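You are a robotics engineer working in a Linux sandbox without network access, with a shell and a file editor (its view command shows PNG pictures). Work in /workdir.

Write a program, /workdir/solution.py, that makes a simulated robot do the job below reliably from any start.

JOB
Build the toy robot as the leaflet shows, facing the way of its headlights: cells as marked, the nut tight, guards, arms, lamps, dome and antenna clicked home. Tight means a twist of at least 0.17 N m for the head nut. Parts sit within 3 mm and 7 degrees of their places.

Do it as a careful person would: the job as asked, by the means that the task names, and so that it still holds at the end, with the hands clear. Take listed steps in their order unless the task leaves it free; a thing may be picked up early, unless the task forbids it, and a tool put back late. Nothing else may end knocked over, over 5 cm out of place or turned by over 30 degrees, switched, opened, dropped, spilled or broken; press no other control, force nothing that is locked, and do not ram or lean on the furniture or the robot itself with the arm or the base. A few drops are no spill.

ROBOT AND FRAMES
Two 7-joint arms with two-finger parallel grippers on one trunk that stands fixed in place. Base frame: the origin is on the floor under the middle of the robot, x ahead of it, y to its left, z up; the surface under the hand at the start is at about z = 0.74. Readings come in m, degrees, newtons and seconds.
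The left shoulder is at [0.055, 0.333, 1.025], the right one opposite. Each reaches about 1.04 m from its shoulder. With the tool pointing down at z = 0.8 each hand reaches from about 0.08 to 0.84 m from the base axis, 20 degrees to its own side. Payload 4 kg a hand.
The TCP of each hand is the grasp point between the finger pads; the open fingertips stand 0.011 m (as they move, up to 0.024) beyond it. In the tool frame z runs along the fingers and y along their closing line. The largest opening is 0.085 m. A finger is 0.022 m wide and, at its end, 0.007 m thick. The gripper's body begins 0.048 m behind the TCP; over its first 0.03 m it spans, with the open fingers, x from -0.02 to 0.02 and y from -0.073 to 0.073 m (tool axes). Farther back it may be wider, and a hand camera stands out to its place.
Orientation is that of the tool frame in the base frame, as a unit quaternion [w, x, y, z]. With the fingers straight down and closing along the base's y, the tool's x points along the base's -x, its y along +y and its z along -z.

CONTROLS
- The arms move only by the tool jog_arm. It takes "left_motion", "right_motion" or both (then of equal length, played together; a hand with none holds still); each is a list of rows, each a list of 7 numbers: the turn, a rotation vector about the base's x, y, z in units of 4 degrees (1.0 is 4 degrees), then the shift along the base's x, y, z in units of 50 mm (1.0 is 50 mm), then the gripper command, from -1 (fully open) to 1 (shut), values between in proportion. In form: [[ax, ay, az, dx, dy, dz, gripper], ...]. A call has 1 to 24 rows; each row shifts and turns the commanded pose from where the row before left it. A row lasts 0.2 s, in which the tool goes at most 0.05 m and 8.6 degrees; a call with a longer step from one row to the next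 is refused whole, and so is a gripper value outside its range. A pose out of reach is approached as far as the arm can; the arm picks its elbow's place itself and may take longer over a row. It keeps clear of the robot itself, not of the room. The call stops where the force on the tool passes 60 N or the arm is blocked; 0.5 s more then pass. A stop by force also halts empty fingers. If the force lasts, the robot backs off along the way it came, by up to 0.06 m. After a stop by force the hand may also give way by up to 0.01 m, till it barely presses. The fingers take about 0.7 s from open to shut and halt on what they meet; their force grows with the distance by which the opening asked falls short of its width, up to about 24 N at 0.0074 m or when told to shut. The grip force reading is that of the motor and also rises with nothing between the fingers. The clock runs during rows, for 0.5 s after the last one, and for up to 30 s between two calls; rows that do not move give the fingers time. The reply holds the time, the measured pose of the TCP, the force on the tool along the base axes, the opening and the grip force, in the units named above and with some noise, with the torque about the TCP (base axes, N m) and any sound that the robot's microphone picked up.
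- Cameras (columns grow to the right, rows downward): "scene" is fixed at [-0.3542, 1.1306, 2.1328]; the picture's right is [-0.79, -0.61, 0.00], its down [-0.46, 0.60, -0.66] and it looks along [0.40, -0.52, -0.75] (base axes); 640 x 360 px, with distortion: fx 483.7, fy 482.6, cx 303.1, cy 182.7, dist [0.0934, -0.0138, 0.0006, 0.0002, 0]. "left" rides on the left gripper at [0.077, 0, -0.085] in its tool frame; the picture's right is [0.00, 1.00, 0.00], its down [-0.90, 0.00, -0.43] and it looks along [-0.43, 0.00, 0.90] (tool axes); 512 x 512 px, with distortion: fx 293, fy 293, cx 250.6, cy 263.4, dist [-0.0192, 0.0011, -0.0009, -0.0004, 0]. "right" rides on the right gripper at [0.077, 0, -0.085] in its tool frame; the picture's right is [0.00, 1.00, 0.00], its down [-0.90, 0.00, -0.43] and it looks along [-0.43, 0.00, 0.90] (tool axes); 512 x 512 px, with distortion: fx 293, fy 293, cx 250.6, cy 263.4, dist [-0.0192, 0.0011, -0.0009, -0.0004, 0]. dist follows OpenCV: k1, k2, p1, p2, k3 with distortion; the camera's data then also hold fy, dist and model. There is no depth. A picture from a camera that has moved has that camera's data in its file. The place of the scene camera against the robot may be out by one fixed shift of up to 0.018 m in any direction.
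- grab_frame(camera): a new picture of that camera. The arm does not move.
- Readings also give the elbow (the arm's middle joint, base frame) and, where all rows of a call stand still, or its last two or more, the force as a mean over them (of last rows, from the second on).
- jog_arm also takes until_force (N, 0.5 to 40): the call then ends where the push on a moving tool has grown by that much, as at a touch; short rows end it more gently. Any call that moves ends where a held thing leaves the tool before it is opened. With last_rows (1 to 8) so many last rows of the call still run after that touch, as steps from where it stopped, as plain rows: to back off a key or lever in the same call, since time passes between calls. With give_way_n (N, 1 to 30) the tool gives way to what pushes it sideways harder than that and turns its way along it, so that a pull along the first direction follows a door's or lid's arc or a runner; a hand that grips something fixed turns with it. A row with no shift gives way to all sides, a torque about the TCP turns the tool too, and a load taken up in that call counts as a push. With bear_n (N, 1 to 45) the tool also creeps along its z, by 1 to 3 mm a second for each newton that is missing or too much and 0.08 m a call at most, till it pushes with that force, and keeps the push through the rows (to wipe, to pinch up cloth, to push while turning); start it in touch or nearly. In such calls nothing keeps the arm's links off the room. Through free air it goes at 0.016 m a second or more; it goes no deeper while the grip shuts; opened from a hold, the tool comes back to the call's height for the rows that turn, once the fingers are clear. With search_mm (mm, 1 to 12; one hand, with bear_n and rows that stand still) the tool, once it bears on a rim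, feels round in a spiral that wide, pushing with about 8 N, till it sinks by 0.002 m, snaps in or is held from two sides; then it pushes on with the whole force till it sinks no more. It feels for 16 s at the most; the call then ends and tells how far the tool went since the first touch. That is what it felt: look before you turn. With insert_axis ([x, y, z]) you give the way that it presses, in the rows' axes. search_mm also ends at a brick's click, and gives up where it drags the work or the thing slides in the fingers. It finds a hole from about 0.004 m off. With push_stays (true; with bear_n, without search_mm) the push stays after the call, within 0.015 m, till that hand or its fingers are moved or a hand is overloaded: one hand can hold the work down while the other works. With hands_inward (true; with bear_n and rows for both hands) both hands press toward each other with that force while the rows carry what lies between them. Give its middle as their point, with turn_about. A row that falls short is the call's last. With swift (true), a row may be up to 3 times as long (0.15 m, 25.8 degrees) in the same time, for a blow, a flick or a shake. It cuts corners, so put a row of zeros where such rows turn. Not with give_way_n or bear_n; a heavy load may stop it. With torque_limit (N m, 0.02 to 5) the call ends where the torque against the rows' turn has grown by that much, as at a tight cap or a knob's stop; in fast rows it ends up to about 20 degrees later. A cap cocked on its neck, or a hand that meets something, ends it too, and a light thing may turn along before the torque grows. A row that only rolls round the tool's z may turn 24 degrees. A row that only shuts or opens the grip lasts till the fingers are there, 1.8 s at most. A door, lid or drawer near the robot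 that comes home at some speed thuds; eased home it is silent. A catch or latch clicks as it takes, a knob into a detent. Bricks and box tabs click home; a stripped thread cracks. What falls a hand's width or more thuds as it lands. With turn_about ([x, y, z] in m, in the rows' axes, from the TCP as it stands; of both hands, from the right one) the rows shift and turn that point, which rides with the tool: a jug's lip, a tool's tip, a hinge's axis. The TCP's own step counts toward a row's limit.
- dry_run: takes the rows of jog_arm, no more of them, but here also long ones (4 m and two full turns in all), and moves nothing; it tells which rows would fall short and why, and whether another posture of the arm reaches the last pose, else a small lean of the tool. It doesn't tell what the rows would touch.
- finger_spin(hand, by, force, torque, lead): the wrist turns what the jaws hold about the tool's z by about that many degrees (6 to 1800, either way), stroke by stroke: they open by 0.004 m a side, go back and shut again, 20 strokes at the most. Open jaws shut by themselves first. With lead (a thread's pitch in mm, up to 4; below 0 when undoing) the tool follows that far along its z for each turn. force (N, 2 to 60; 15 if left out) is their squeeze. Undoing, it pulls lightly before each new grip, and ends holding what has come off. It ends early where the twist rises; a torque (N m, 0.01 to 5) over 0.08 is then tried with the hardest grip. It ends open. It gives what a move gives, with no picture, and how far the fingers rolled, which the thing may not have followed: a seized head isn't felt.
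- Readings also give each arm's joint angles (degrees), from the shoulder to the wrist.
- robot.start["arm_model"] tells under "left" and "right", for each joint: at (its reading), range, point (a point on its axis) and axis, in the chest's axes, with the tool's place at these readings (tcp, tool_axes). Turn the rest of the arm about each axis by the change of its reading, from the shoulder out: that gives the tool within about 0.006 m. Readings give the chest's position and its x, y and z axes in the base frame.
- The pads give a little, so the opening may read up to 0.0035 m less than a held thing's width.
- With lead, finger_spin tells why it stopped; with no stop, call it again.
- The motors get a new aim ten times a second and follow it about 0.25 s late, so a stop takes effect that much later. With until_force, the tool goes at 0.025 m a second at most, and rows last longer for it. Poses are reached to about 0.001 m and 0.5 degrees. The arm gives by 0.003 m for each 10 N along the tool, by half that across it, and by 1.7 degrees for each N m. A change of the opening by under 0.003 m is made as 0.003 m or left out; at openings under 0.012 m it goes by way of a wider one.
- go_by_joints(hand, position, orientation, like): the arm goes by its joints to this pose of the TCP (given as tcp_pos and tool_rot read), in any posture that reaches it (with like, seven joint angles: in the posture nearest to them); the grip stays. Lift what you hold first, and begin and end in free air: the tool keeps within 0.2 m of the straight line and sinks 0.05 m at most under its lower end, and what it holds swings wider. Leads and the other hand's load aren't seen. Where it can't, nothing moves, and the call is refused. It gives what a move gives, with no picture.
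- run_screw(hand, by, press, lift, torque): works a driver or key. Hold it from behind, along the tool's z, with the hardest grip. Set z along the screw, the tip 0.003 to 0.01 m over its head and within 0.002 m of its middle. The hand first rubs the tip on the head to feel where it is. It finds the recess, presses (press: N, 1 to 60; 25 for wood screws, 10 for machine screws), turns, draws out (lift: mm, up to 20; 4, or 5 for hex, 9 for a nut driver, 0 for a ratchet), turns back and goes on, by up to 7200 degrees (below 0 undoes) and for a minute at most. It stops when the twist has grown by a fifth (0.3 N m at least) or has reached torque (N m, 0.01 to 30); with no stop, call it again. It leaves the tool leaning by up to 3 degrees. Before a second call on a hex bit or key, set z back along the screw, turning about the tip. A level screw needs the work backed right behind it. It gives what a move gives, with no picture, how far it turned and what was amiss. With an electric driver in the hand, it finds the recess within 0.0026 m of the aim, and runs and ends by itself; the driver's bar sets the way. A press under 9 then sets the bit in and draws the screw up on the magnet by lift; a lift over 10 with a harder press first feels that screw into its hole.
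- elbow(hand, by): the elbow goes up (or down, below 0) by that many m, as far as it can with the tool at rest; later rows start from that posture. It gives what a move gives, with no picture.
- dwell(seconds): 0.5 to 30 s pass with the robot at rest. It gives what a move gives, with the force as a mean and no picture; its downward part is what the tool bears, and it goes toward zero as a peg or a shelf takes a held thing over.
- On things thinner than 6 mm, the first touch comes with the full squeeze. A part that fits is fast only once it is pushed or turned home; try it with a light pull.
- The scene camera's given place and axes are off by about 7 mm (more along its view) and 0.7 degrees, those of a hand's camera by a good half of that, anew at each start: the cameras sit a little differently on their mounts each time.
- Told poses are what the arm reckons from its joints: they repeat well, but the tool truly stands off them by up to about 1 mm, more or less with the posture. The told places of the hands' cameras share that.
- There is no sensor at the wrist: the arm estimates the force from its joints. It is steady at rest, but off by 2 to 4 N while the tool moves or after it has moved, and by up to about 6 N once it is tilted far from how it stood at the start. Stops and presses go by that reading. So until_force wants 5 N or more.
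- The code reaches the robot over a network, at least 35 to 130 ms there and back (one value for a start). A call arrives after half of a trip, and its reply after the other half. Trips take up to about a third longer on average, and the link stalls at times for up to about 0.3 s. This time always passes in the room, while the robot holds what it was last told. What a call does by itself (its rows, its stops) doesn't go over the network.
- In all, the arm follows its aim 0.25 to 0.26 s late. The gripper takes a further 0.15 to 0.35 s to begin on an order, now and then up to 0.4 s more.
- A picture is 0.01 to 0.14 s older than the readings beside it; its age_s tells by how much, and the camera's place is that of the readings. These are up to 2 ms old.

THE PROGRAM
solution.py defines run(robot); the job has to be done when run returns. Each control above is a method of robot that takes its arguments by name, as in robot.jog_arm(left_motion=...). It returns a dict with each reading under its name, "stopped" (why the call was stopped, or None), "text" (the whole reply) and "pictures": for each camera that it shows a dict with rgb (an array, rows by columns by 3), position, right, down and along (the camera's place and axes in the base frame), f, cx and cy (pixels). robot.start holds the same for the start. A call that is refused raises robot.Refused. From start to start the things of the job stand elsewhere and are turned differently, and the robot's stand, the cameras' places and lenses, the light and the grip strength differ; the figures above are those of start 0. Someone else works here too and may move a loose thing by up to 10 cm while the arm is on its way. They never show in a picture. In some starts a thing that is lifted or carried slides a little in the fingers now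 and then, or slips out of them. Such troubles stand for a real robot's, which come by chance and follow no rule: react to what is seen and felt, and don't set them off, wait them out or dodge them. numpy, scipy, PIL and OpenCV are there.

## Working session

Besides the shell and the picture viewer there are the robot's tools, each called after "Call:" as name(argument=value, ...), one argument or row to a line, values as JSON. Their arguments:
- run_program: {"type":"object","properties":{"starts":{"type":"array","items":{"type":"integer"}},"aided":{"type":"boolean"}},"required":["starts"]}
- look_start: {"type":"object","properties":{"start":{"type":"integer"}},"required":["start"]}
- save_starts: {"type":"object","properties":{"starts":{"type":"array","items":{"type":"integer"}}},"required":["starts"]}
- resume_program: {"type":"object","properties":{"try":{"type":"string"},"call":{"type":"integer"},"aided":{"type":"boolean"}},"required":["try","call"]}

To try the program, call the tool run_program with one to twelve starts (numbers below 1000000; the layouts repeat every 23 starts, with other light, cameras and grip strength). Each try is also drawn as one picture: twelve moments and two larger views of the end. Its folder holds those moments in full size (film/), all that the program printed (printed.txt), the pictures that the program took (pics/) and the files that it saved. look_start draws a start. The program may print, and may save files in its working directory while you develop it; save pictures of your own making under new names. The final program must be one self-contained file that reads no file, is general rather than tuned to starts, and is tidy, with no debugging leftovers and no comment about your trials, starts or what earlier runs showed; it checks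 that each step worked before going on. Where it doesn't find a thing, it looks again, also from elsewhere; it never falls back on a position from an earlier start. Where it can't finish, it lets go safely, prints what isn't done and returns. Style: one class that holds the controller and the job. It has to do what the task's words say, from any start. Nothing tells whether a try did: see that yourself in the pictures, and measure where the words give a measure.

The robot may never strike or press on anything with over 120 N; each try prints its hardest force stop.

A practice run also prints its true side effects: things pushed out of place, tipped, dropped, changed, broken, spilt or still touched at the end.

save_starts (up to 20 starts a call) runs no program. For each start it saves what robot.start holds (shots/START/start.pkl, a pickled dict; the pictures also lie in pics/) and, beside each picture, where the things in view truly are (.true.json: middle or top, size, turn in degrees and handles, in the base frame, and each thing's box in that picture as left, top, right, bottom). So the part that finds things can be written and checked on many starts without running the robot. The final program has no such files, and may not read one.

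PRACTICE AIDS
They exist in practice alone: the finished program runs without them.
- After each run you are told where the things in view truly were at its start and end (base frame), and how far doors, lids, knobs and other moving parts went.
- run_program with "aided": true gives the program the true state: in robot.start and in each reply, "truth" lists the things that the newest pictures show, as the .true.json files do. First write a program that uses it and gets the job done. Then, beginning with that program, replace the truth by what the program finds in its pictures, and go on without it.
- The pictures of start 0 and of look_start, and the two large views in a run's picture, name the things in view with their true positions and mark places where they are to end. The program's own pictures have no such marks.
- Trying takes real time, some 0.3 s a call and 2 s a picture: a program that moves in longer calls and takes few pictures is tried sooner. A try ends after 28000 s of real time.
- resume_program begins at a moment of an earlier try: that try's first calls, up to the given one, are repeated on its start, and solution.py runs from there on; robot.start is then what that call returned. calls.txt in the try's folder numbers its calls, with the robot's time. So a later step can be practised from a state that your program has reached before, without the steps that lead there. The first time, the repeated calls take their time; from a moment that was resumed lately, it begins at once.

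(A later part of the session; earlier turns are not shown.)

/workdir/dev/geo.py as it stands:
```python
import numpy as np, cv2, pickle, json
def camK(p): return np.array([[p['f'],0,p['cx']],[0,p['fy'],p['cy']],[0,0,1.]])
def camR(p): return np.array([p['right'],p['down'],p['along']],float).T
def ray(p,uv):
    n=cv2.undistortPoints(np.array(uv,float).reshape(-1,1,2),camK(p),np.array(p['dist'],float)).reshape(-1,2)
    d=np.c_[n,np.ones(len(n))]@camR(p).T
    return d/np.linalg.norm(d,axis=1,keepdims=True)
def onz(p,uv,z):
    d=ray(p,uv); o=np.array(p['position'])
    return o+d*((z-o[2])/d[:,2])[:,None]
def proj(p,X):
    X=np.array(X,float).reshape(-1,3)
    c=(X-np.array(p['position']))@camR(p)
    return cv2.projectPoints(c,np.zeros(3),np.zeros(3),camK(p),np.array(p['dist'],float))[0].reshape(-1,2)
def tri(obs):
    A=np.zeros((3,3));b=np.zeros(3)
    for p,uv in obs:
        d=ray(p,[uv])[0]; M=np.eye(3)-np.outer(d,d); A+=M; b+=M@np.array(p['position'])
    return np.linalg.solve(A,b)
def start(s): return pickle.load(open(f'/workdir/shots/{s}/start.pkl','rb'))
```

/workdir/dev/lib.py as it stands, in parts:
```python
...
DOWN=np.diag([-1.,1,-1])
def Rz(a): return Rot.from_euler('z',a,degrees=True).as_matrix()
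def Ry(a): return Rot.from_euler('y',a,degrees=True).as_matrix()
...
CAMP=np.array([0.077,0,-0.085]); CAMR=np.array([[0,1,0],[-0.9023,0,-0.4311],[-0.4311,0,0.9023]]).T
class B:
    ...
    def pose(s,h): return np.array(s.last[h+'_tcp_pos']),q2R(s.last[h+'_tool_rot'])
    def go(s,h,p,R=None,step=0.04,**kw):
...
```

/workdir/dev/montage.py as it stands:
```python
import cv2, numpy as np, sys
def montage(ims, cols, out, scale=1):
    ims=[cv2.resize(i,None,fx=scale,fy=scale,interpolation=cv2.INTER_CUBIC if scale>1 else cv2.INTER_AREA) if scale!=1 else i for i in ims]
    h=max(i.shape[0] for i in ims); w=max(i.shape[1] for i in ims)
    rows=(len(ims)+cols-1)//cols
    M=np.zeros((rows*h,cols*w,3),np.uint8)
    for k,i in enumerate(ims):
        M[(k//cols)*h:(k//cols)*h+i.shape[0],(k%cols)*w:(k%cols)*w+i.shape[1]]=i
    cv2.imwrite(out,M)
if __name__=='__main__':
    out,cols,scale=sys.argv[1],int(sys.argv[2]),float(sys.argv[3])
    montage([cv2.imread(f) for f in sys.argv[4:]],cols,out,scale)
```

View /workdir/view/a.png

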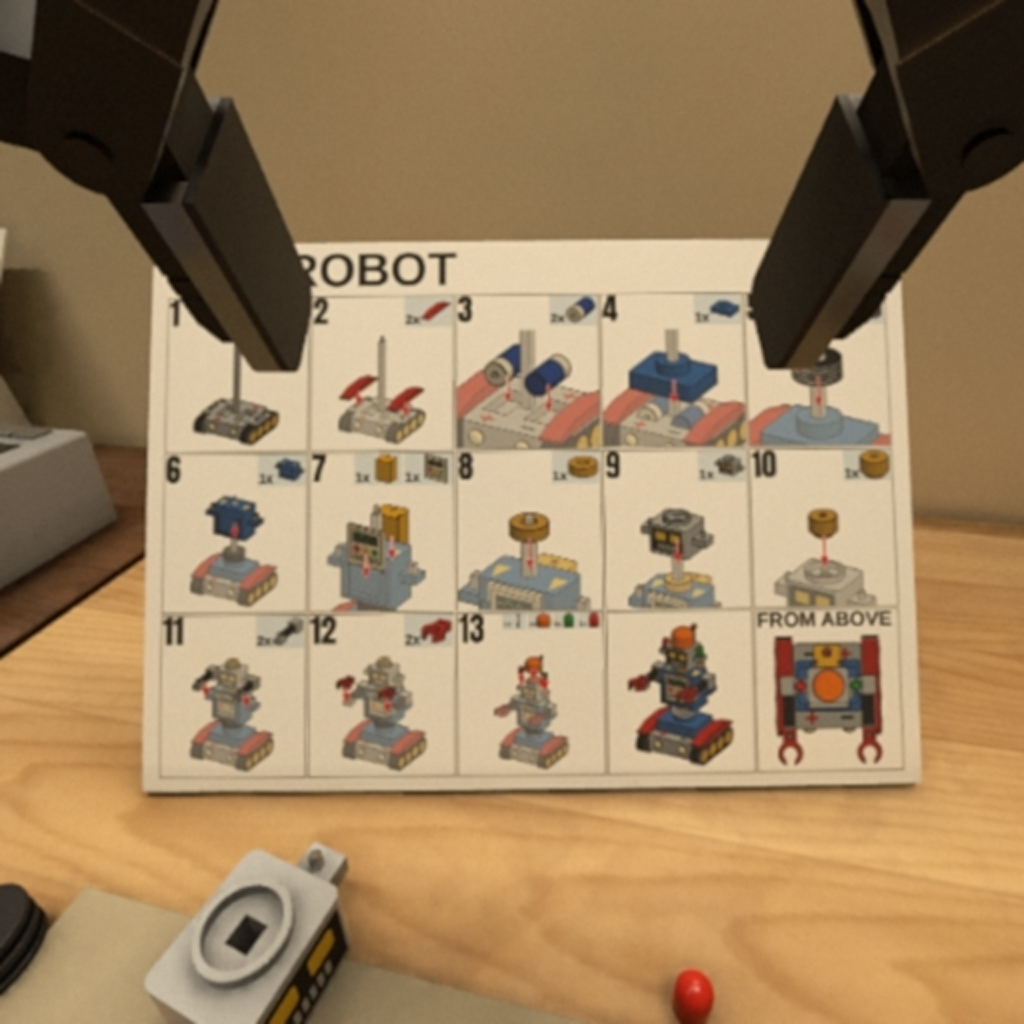

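View /workdir/view/b.png

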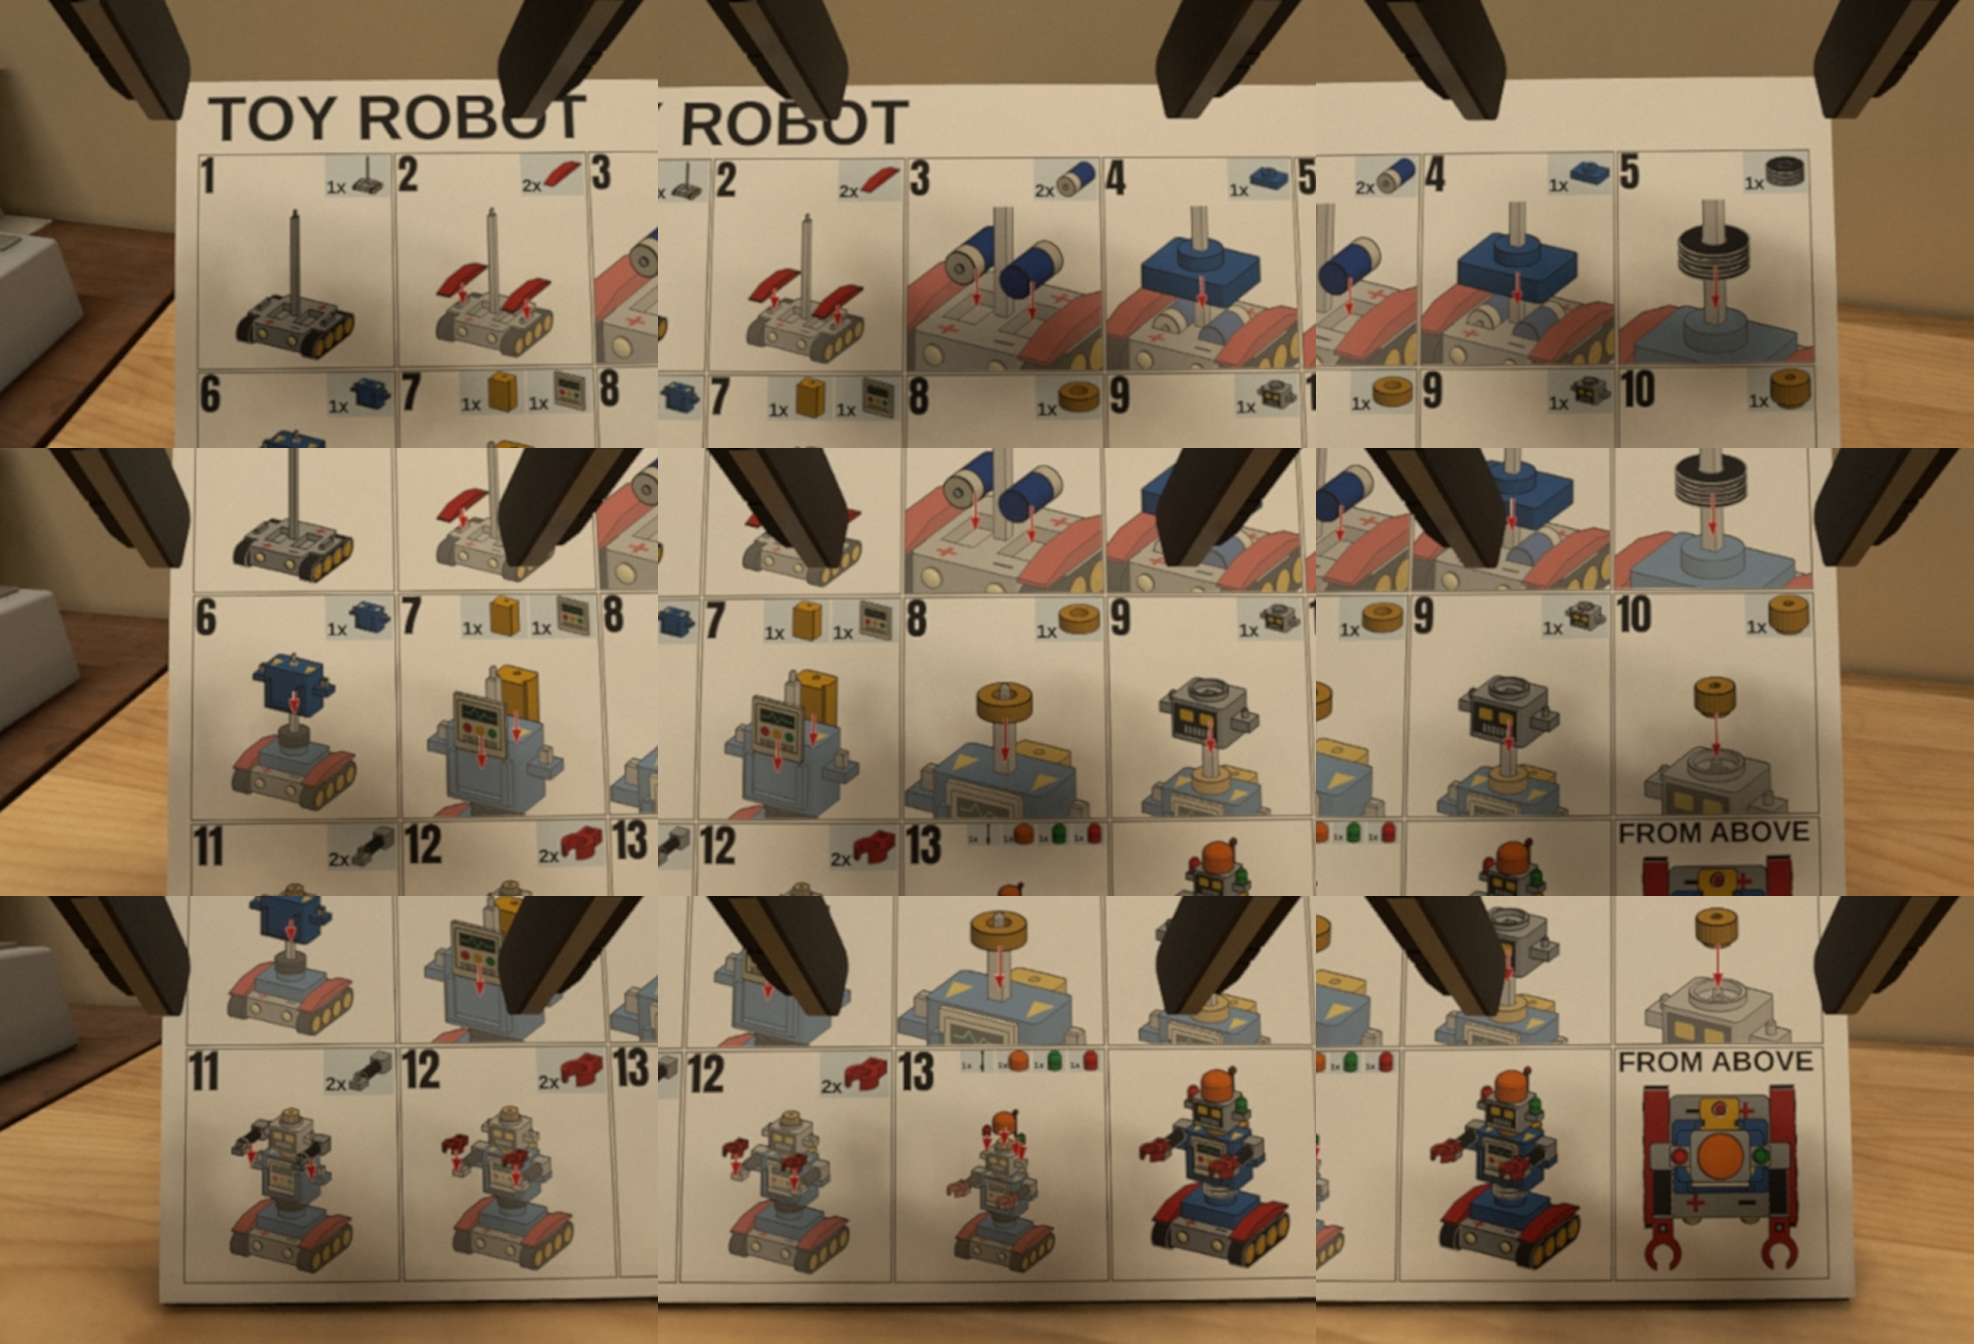

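```bash
cd /workdir; python3 -c "
import sys; sys.path.insert(0,'dev')
from geo import *
P=start(1)['pictures']
for n,uv,z in [('dome',(196,83),.765),('green',(296,104),.755),('ant',(42,164),.76),('arm2',(160,234),.759),('red',(340,316),.75)]:
    print(n,onz(P['right'],[uv],z).round(3))
print(P['right']['f'],P['left']['f'])
for t in json.load(open('shots/1/pics/000_scene.true.json'))['things']: print(t['name'],t['centre'],t['yaw'])
print(start(1)['text'])
"
cat > solution.py <<'E'
import sys,os,json; sys.path.insert(0,'/workdir/dev')
from lib import *
LOG=[]
def run(robot):
    b=B(robot)
    def shot(h,name):
        r=robot.grab_frame(camera=h); p=dict(r['pictures'][h])
        p.update(name=name,hand=h,tcp=r[h+'_tcp_pos'],quat=r[h+'_tool_rot'],width=r[h+'_grip_width'],q=r[h+'_joint angles'],truth=r.get('truth'))
        LOG.append(p)
    def view(h,name,tgt,az,tilt,dist,off=0):
        R=Rz(az)@Ry(-tilt)@DOWN
        d=R@Ry(off)@CAMR[:,2]
        p=np.array(tgt)-d*dist-R@CAMP
        p0,R0=b.pose(h)
        zs=1.0 if name=='base' or LOG and LOG[-1]['name']!=name else max(p[2],p0[2],0.88)
        if p0[2]<zs: b.go(h,[p0[0],p0[1],zs])
        b.go(h,[p[0],p[1],max(zs,p[2])],R); r=b.go(h,p,R)
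        e=np.linalg.norm(b.pose(h)[0]-p)
        if e>0.003: print('short',name,az,tilt,e)
        shot(h,name)
    t=time.time()
    b.go('left',[0.35,0.5,1.08])
    for az,tilt in ((0,0),(70,0),(140,0),(-70,0),(0,-20),(0,25)):
        view('right','base',[0.52,0.04,0.80],az,tilt,0.33,off=12)
    for n,c in [('guard',(0.54,-0.09,0.755)),('pack',(0.56,-0.14,0.773)),('arm',(0.49,-0.225,0.759)),('ant',(0.413,-0.405,0.79)),('claw',(0.40,-0.04,0.754)),('dome',(0.33,-0.15,0.76)),('green',(0.355,-0.045,0.755)),('nut',(0.35,0.12,0.757))]:
        for az,tilt,off,d in ((0,0,25,0.16),(0,25,5,0.16),(80,25,5,0.16),(-80,25,5,0.16)):
            if n=='guard' and az==-80: az=-60
            view('right',n,c,az,tilt,d+(0.03 if n in('guard','ant') else 0),off)
    b.go('right',b.pose('right')[0]*[1,1,0]+[0,0,1.05]); b.go('right',[0.35,-0.3,1.08],DOWN)
    for n,c in [('torso',(0.58,0.20,0.782)),('head',(0.58,0.46,0.77)),('cover',(0.47,0.37,0.765)),('waist',(0.44,0.46,0.757)),('cell',(0.37,0.45,0.761)),('neck',(0.46,0.27,0.754)),('panel',(0.37,0.2,0.775))]:
        for az,tilt,off,d in ((0,0,25,0.16),(0,25,5,0.16),(80,25,5,0.16),(-80,25,5,0.16)):
            if n=='torso' and az==-80: az=-50
            view('left',n,c,az,tilt,d+(0.03 if n in('torso','cover','head') else 0),off)
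    print(time.time()-t)
    pickle.dump(LOG,open('log.pkl','wb'))
E
python3 -c "
import sys; sys.path.insert(0,'dev')
from lib import *
print(DOWN@Ry(25)@CAMR[:,2])"
```

```text
dome [[ 0.333 -0.16   0.765]]
green [[ 0.352 -0.052  0.755]]
ant [[ 0.414 -0.352  0.76 ]]
arm2 [[ 0.503 -0.222  0.759]]
red [[0.64  0.036 0.75 ]]
293.0 293.0
robot drive base [0.518, 0.04, 0.857] -90.0
round cell [0.366, 0.453, 0.761] -173.0
round cell [0.34, 0.282, 0.761] 167.0
battery cover [0.466, 0.37, 0.765] 47.0
waist ring [0.439, 0.461, 0.757] 0.0
robot torso [0.58, 0.204, 0.782] 89.0
chest panel [0.373, 0.2, 0.775] -90.0
robot backpack [0.564, -0.141, 0.773] -14.0
neck ring [0.464, 0.266, 0.754] -48.0
robot head [0.584, 0.462, 0.77] 64.0
robot claw [0.397, -0.043, 0.754] -150.0
robot claw [0.319, -0.253, 0.746] -180.0
track guard [0.538, -0.09, 0.754] -90.0
track guard [0.468, -0.386, 0.754] -175.0
head nut [0.349, 0.117, 0.757] -11.0
robot arm [0.633, -0.237, 0.751] 1.0
time: 0.0
left_tcp_pos: [0.4496, 0.3046, 1.0867]
left_tool_rot: [0.0, 0.0, 1.0, 0.0]
left_contact_force: [0.0, 0.0, 0.0]
left_ft_torque: [0.0, 0.0, 0.0]
left_grip_width: 0.085
left_finger_force: 0.1
left_joint angles: [-19.3, 12.9, -29.3, 86.1, 6.3, 82.6, 169.9]
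left_elbow: [0.144, 0.366, 1.436]
right_tcp_pos: [0.4482, -0.1022, 1.0377]
right_tool_rot: [0.0, 0.0, 1.0, 0.0]
right_contact_force: [0.0, 0.0, 0.0]
right_ft_torque: [0.0, 0.0, 0.0]
right_grip_width: 0.085
right_finger_force: 0.1
right_joint angles: [9.6, 23.1, -31.0, 82.5, 11.9, 77.7, 138.9]
right_elbow: [0.2211, -0.3092, 1.413]
chest position: [0.0, 0.0, 1.0249]
chest axes: [[1.0, 0.0004, 0.0], [-0.0004, 1.0, 0.0], [0.0, 0.0, 1.0]]
[ 0.00938083  0.         -0.99995225]
```

```bash
cd /workdir; python3 - <<'E'
s=open('solution.py').read()
s=s.replace("(0.49,-0.225,0.759)","(0.503,-0.222,0.759)").replace("(0.413,-0.405,0.79)","(0.414,-0.352,0.79)").replace("(0.33,-0.15,0.76)","(0.333,-0.16,0.76)")
s=s.replace("        p0,R0=b.pose(h)\n","""        p0,R0=b.pose(h)
        pts=[p+R@np.array(v) for v in ([0,0,0],[0,.05,-.05],[0,-.05,-.05],[0,0,-.1],[.09,0,-.09],[0,0,-.17],[.07,0,-.2])]
        if name!='base' and min(np.hypot(q[0]-.518,q[1]-.04) for q in pts)<0.085: print('skip',name,az); return
""")
open('solution.py','w').write(s)
E
```

```text
(no output)
```

Call:
run_program(
  starts=[1],
  aided=true,
)

```text
start 1: the program crashed; ended at 4 s after 4 calls; force stops 0; side effects: none; picture: runs/004_start1/film.png
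truly, at the start (base frame, m): robot drive base middle [0.518, 0.04, 0.857], turned -90.0 degrees; round cell middle [0.366, 0.453, 0.761], turned -173.0 degrees; round cell middle [0.34, 0.282, 0.761], turned 167.0 degrees; battery cover middle [0.466, 0.37, 0.765], turned 47.0 degrees; waist ring middle [0.439, 0.461, 0.757], turned 0.0 degrees; robot torso middle [0.58, 0.204, 0.782], turned 89.0 degrees; chest panel middle [0.373, 0.2, 0.775], turned -90.0 degrees; robot backpack middle [0.564, -0.141, 0.773], turned -14.0 degrees; neck ring middle [0.464, 0.266, 0.754], turned -48.0 degrees; robot head middle [0.584, 0.462, 0.77], turned 64.0 degrees; robot claw middle [0.397, -0.043, 0.754], turned -150.0 degrees; robot claw middle [0.319, -0.253, 0.746], turned -180.0 degrees; track guard middle [0.538, -0.09, 0.754], turned -90.0 degrees; track guard middle [0.468, -0.386, 0.754], turned -175.0 degrees; head nut middle [0.349, 0.117, 0.757], turned -11.0 degrees; robot arm middle [0.633, -0.237, 0.751], turned 1.0 degrees
truly, at the end (base frame, m): robot drive base middle [0.518, 0.04, 0.857], turned -90.0 degrees; round cell middle [0.366, 0.453, 0.761], turned -173.0 degrees; round cell middle [0.34, 0.282, 0.761], turned 167.0 degrees; battery cover middle [0.466, 0.37, 0.765], turned 47.0 degrees; waist ring middle [0.439, 0.461, 0.757], turned 0.0 degrees; robot torso middle [0.58, 0.204, 0.782], turned 89.0 degrees; chest panel middle [0.373, 0.2, 0.775], turned -90.0 degrees; robot backpack middle [0.564, -0.141, 0.773], turned -14.0 degrees; neck ring middle [0.464, 0.266, 0.754], turned -48.0 degrees; robot head middle [0.584, 0.462, 0.77], turned 64.0 degrees; robot claw middle [0.397, -0.043, 0.754], turned -150.0 degrees; robot claw middle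 [0.319, -0.253, 0.746], turned -180.0 degrees; track guard middle [0.538, -0.09, 0.754], turned -90.0 degrees; track guard middle [0.468, -0.386, 0.754], turned -175.0 degrees; head nut middle [0.349, 0.117, 0.757], turned -11.0 degrees; robot arm middle [0.633, -0.237, 0.751], turned 1.0 degrees
Traceback (most recent call last):
  File "solution.py", line 26, in run
    view('right','base',[0.52,0.04,0.80],az,tilt,0.33,off=12)
    ~~~~^^^^^^^^^^^^^^^^^^^^^^^^^^^^^^^^^^^^^^^^^^^^^^^^^^^^^
  File "solution.py", line 22, in view
    shot(h,name)
    ~~~~^^^^^^^^
  File "solution.py", line 8, in shot
    p.update(name=name,hand=h,tcp=r[h+'_tcp_pos'],quat=r[h+'_tool_rot'],width=r[h+'_grip_width'],q=r[h+'_joint angles'],truth=r.get('truth'))
                                  ~^^^^^^^^^^^^^^
KeyError: 'right_tcp_pos'
```

```bash
cd /workdir; python3 - <<'E'
s=open('solution.py').read()
s=s.replace("r=robot.grab_frame(camera=h); p=dict(r['pictures'][h])","p0=b.pose(h)[0]; r=b.last=robot.dwell(seconds=0.5); g=robot.grab_frame(camera=h); p=dict(g['pictures'][h],pre=p0)\n        if not LOG: print(g['text'],g.keys())")
s=s.replace("truth=r.get","truth=g.get")
open('solution.py','w').write(s)
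E
```

```text
(no output)
```

Call:
run_program(
  starts=[1],
  aided=true,
)

```text
start 1: the program ran to its end; ended at 373 s after 300 calls; force stops 0; side effects: none; picture: runs/005_start1/film.png
truly, at the start (base frame, m): robot drive base middle [0.518, 0.04, 0.857], turned -90.0 degrees; round cell middle [0.366, 0.453, 0.761], turned -173.0 degrees; round cell middle [0.34, 0.282, 0.761], turned 167.0 degrees; battery cover middle [0.466, 0.37, 0.765], turned 47.0 degrees; waist ring middle [0.439, 0.461, 0.757], turned 0.0 degrees; robot torso middle [0.58, 0.204, 0.782], turned 89.0 degrees; chest panel middle [0.373, 0.2, 0.775], turned -90.0 degrees; robot backpack middle [0.564, -0.141, 0.773], turned -14.0 degrees; neck ring middle [0.464, 0.266, 0.754], turned -48.0 degrees; robot head middle [0.584, 0.462, 0.77], turned 64.0 degrees; robot claw middle [0.397, -0.043, 0.754], turned -150.0 degrees; robot claw middle [0.319, -0.253, 0.746], turned -180.0 degrees; track guard middle [0.538, -0.09, 0.754], turned -90.0 degrees; track guard middle [0.468, -0.386, 0.754], turned -175.0 degrees; head nut middle [0.349, 0.117, 0.757], turned -11.0 degrees; robot arm middle [0.633, -0.237, 0.751], turned 1.0 degrees
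truly, at the end (base frame, m): robot drive base middle [0.518, 0.04, 0.857], turned -90.0 degrees; round cell middle [0.366, 0.453, 0.761], turned -173.0 degrees; round cell middle [0.34, 0.282, 0.761], turned 167.0 degrees; battery cover middle [0.466, 0.37, 0.765], turned 47.0 degrees; robot torso middle [0.58, 0.204, 0.782], turned 89.0 degrees; chest panel middle [0.373, 0.2, 0.775], turned -90.0 degrees; robot backpack middle [0.564, -0.141, 0.773], turned -14.0 degrees; neck ring middle [0.464, 0.266, 0.754], turned -48.0 degrees; robot head middle [0.584, 0.462, 0.77], turned 64.0 degrees; robot claw middle [0.397, -0.043, 0.754], turned -150.0 degrees; robot claw middle [0.319, -0.253, 0.746], turned -180.0 degrees; track guard middle [0.538, -0.09, 0.754], turned -90.0 degrees; track guard middle [0.468, -0.386, 0.754], turned -175.0 degrees; head nut middle [0.349, 0.117, 0.757], turned -11.0 degrees; robot arm middle [0.633, -0.237, 0.751], turned 1.0 degrees; red ear lamp middle [0.63, 0.038, 0.747], turned -44.0 degrees
taken dict_keys(['stopped', 'text', 'taken', 'truth', 'pictures'])
short base 140 0 0.003459243585824889
short base 0 -20 0.03577029841487709
STOP stopped in row 11 (right hand): the arm was blocked; the commanded pose is now the measured one
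short guard 80 25 0.03559529366817673
skip guard -60
STOP stopped in row 8 (right hand): the arm was blocked (upper arm on something outside); the commanded pose is now the measured one
STOP stopped in row 3 (right hand): the arm was blocked (upper arm on something outside); the commanded pose is now the measured one
short pack 80 25 0.049560100066202956
skip pack -80
STOP stopped in row 3 (right hand): the arm was blocked (upper arm on something outside); the commanded pose is now the measured one
STOP stopped in row 3 (right hand): the arm was blocked (upper arm on something outside); the commanded pose is now the measured one
short arm 80 25 0.05814376135358782
STOP stopped in row 10 (right hand): the arm was blocked (upper arm on something outside); the commanded pose is now the measured one
STOP stopped in row 2 (right hand): the arm was blocked (upper arm on something outside); the commanded pose is now the measured one
short ant 0 0 0.10521412089498294
STOP stopped in row 2 (right hand): the arm was blocked; the commanded pose is now the measured one
STOP stopped in row 2 (right hand): the arm was blocked (upper arm on something outside); the commanded pose is now the measured one
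short ant 0 25 0.1469028454226804
STOP stopped in row 2 (right hand): the arm was blocked (upper arm on something outside); the commanded pose is now the measured one
STOP stopped in row 2 (right hand): the arm was blocked (upper arm on something outside); the commanded pose is now the measured one
short ant 80 25 0.14766605169149954
skip claw 0
short dome 80 25 0.05152156366392245
skip torso 80
short head -80 25 0.027554696030274415
short cover -80 25 0.028515255963469856
short waist -80 25 0.05522254907179081
short cell 0 25 0.015493427941938526
short cell -80 25 0.05178419225802096
short neck -80 25 0.05706843365540678
371.6651589870453
```

```bash
cd /workdir; python3 - <<'E'
import pickle,sys,numpy as np,cv2
sys.path.insert(0,'dev')
from montage import montage
L=pickle.load(open('runs/005_start1/log.pkl','rb'))
for i,p in enumerate(L): print(i,p['name'],np.round(p['tcp'],3),np.round(np.linalg.norm(p['pre']-p['tcp'])*1000,1),p['q'],[t['name'][-8:] for t in p['truth'] if 'box' in t][-3:]) if i in(0,1,2,3,4,5,8,11,14,16,17,18,19,20,23,27,30,33,36,40) else 0
print([(i,p['name']) for i,p in enumerate(L)])
seen={}
for p in L:
    for t in p['truth']: seen[(t['name'],tuple(t['centre']))]=t
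for k,t in seen.items():
    if any(w in k[0] for w in('lamp','dome','ant','arm','leaf','stand','mat')): print(t)
montage([L[i]['rgb'][::-1,::-1,::-1] for i in (0,1,2,3,4,5)],3,'view/a.png',1.3)
E
```

```text
0 base [0.52  0.04  1.036] 0.3 [28.1, 43.7, -28.2, 47.6, 19.0, 92.2, 131.5] []
1 base [0.518 0.039 1.035] 0.1 [17.8, 67.2, -107.5, 48.4, 83.0, 117.2, 175.0] []
2 base [0.518 0.038 1.034] 0.1 [17.6, 67.3, -107.5, 48.9, 82.8, 117.1, 175.7] []
3 base [0.519 0.04  1.035] 0.1 [18.0, 54.4, -71.5, 47.0, 51.9, 102.1, 47.0] []
4 base [0.565 0.04  1.028] 0.4 [29.7, 64.4, -56.0, 7.1, 43.4, 118.4, 109.1] []
5 base [0.421 0.04  1.014] 0.0 [19.6, 33.6, -62.2, 91.3, 56.5, 74.1, 86.2] []
8 guard [ 0.529 -0.111  0.878] 0.1 [-24.2, 91.3, -115.0, 102.7, 88.2, 89.5, 175.5] []
11 pack [ 0.552 -0.119  0.88 ] 0.2 [-27.8, 74.8, -96.9, 105.2, 85.2, 70.4, 154.4] []
14 arm [ 0.495 -0.209  0.88 ] 0.2 [-36.0, 49.5, -80.7, 124.8, 86.7, 51.6, 109.0] []
16 ant [ 0.493 -0.315  0.993] 0.1 [-41.3, 43.4, -86.0, 96.1, 51.7, 83.7, 114.4] []
17 ant [ 0.476 -0.309  0.985] 0.2 [-44.2, 39.9, -85.9, 102.3, 50.5, 77.1, 116.6] []
18 ant [ 0.469 -0.302  0.988] 0.1 [-47.2, 37.6, -87.6, 105.6, 49.8, 72.8, 126.5] []
19 ant [ 0.409 -0.322  0.878] 0.4 [-13.9, 33.2, -50.7, 118.9, 54.2, 65.2, 30.2] []
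20 claw [ 0.391 -0.04   0.822] 0.4 [16.9, 46.8, -57.5, 122.2, 86.1, 59.3, 49.9] []
23 dome [ 0.408 -0.161  0.836] 0.2 [-16.3, 49.1, -67.8, 113.3, 54.9, 58.5, 101.5] []
27 green [ 0.43  -0.046  0.83 ] 1.1 [-0.2, 58.9, -70.4, 98.3, 59.9, 69.0, 93.0] []
30 green [ 0.353 -0.037  0.823] 0.5 [35.1, 49.5, -37.5, 93.0, 42.5, 75.0, 10.3] []
33 nut [0.349 0.112 0.825] 0.1 [8.9, 59.1, -69.4, 110.6, 81.8, 41.3, 142.1] []
36 torso [0.55  0.199 0.871] 0.4 [-15.9, 38.5, -52.6, 114.0, 75.3, 40.7, 95.2] []
40 head [0.575 0.431 0.859] 0.6 [-27.0, 50.8, -52.9, 93.4, 68.1, 73.7, 51.0] []
[(0, 'base'), (1, 'base'), (2, 'base'), (3, 'base'), (4, 'base'), (5, 'base'), (6, 'guard'), (7, 'guard'), (8, 'guard'), (9, 'pack'), (10, 'pack'), (11, 'pack'), (12, 'arm'), (13, 'arm'), (14, 'arm'), (15, 'arm'), (16, 'ant'), (17, 'ant'), (18, 'ant'), (19, 'ant'), (20, 'claw'), (21, 'claw'), (22, 'claw'), (23, 'dome'), (24, 'dome'), (25, 'dome'), (26, 'dome'), (27, 'green'), (28, 'green'), (29, 'green'), (30, 'green'), (31, 'nut'), (32, 'nut'), (33, 'nut'), (34, 'nut'), (35, 'torso'), (36, 'torso'), (37, 'torso'), (38, 'head'), (39, 'head'), (40, 'head'), (41, 'head'), (42, 'cover'), (43, 'cover'), (44, 'cover'), (45, 'cover'), (46, 'waist'), (47, 'waist'), (48, 'waist'), (49, 'waist'), (50, 'cell'), (51, 'cell'), (52, 'cell'), (53, 'cell'), (54, 'neck'), (55, 'neck'), (56, 'neck'), (57, 'neck'), (58, 'panel'), (59, 'panel'), (60, 'panel'), (61, 'panel')]
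{'name': 'robot arm', 'centre': [0.633, -0.237, 0.751], 'size': [0.022, 0.085, 0.023], 'yaw': 1.0, 'tilt': 0, 'foot_top_z': [0.74, 0.763]}
```

View /workdir/runs/005_start1/film.png

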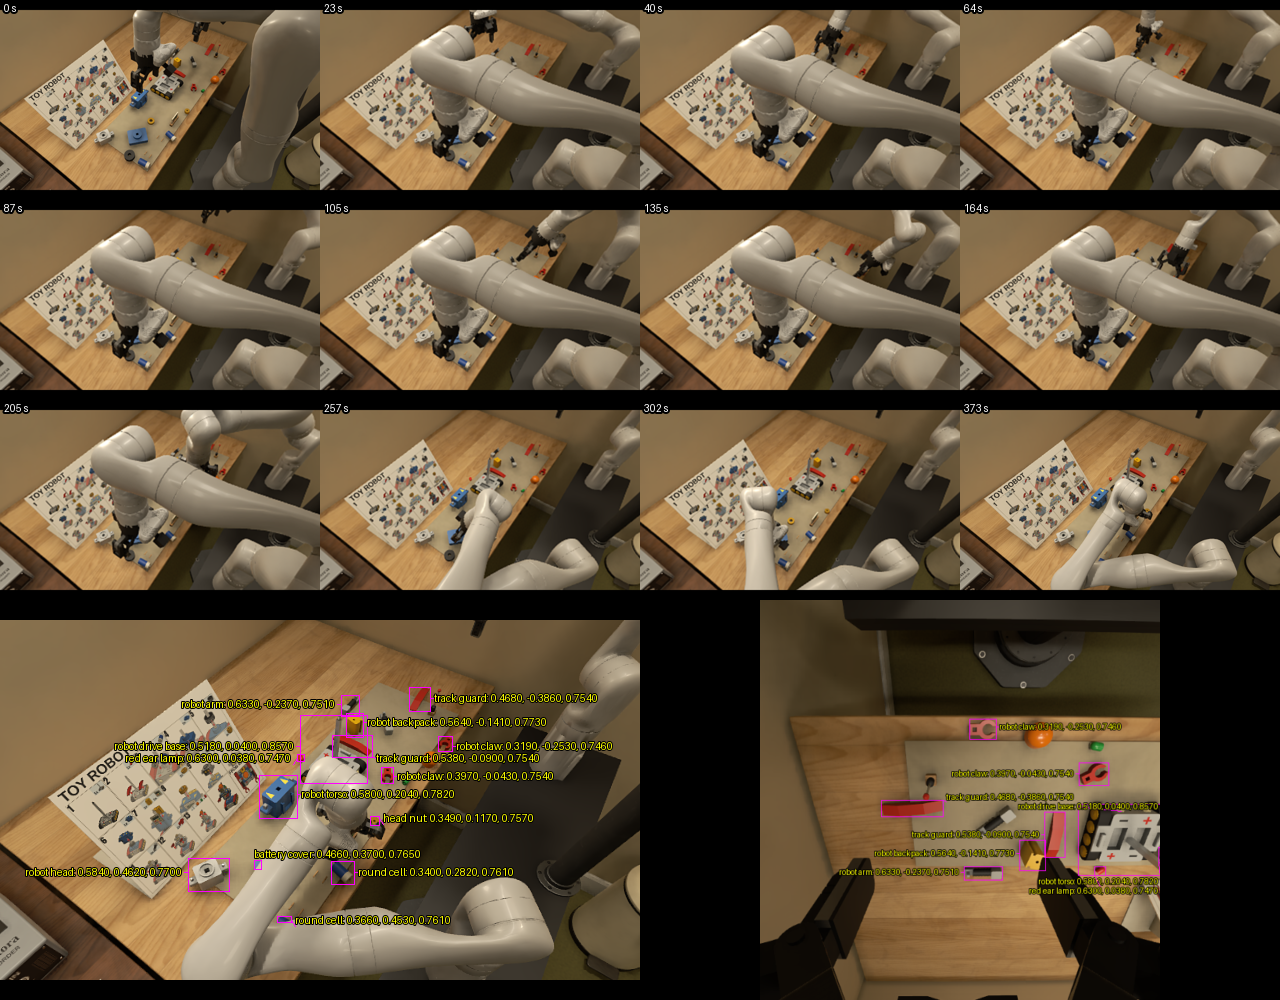

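```bash
cd /workdir; cat > dev/crops.py <<'E'
import pickle,sys,numpy as np,cv2
sys.path.insert(0,'/workdir/dev')
from montage import montage
from geo import *
def crop(p,c,half,size=400):
    uv=proj(p,c)[0]; d=np.linalg.norm(np.array(c)-p['position']); r=half/d*293
    s=size/(2*r)
    M=np.array([[-s,0,size/2+s*uv[0]],[0,-s,size/2+s*uv[1]]])
    im=cv2.warpAffine(p['rgb'][:,:,::-1].copy(),M,(size,size),flags=cv2.INTER_CUBIC)
    return im
E
python3 - <<'E'
import sys; sys.path.insert(0,'/workdir/dev')
from crops import *
L=pickle.load(open('/workdir/runs/005_start1/log.pkl','rb'))
ims=[crop(L[i],(0.518,0.04,0.78),0.11,600) for i in (0,1,3,5)]+[crop(L[i],(0.518,0.04,0.78),0.11,600) for i in (6,8)]
montage(ims,3,'/workdir/view/a.png')
C=dict([('guard',(0.54,-0.09,0.755)),('pack',(0.564,-0.141,0.773)),('arm',(0.503,-0.222,0.759)),('ant',(0.414,-0.352,0.79)),('claw',(0.397,-0.043,0.754)),('dome',(0.333,-0.16,0.76)),('green',(0.352,-0.052,0.755)),('nut',(0.349,0.117,0.757)),('torso',(0.58,0.204,0.782)),('head',(0.584,0.462,0.77)),('cover',(0.466,0.37,0.765)),('waist',(0.439,0.461,0.757)),('cell',(0.366,0.453,0.761)),('neck',(0.464,0.266,0.754)),('panel',(0.373,0.2,0.775))])
H=dict(guard=.075,pack=.04,arm=.055,ant=.055,claw=.035,dome=.035,green=.02,nut=.022,torso=.08,head=.06,cover=.065,waist=.033,cell=.037,neck=.027,panel=.05)
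def f(i):
    im=crop(L[i],C[L[i]['name']],H[L[i]['name']],330); cv2.putText(im,str(i),(5,20),0,0.6,(255,255,255),1); return im
montage([f(i) for i in (6,7,8,9,10,11,12,13,14,15,17,19,20,21,22,23,24,26,27,28,29,31,32,33)],6,'/workdir/view/b.png')
montage([f(i) for i in (35,36,37,38,39,40,41,42,43,44,46,47,48,50,51,52,53,54,55,56,58,59,60,61)],6,'/workdir/view/c.png')
E
```

```text
(no output)
```

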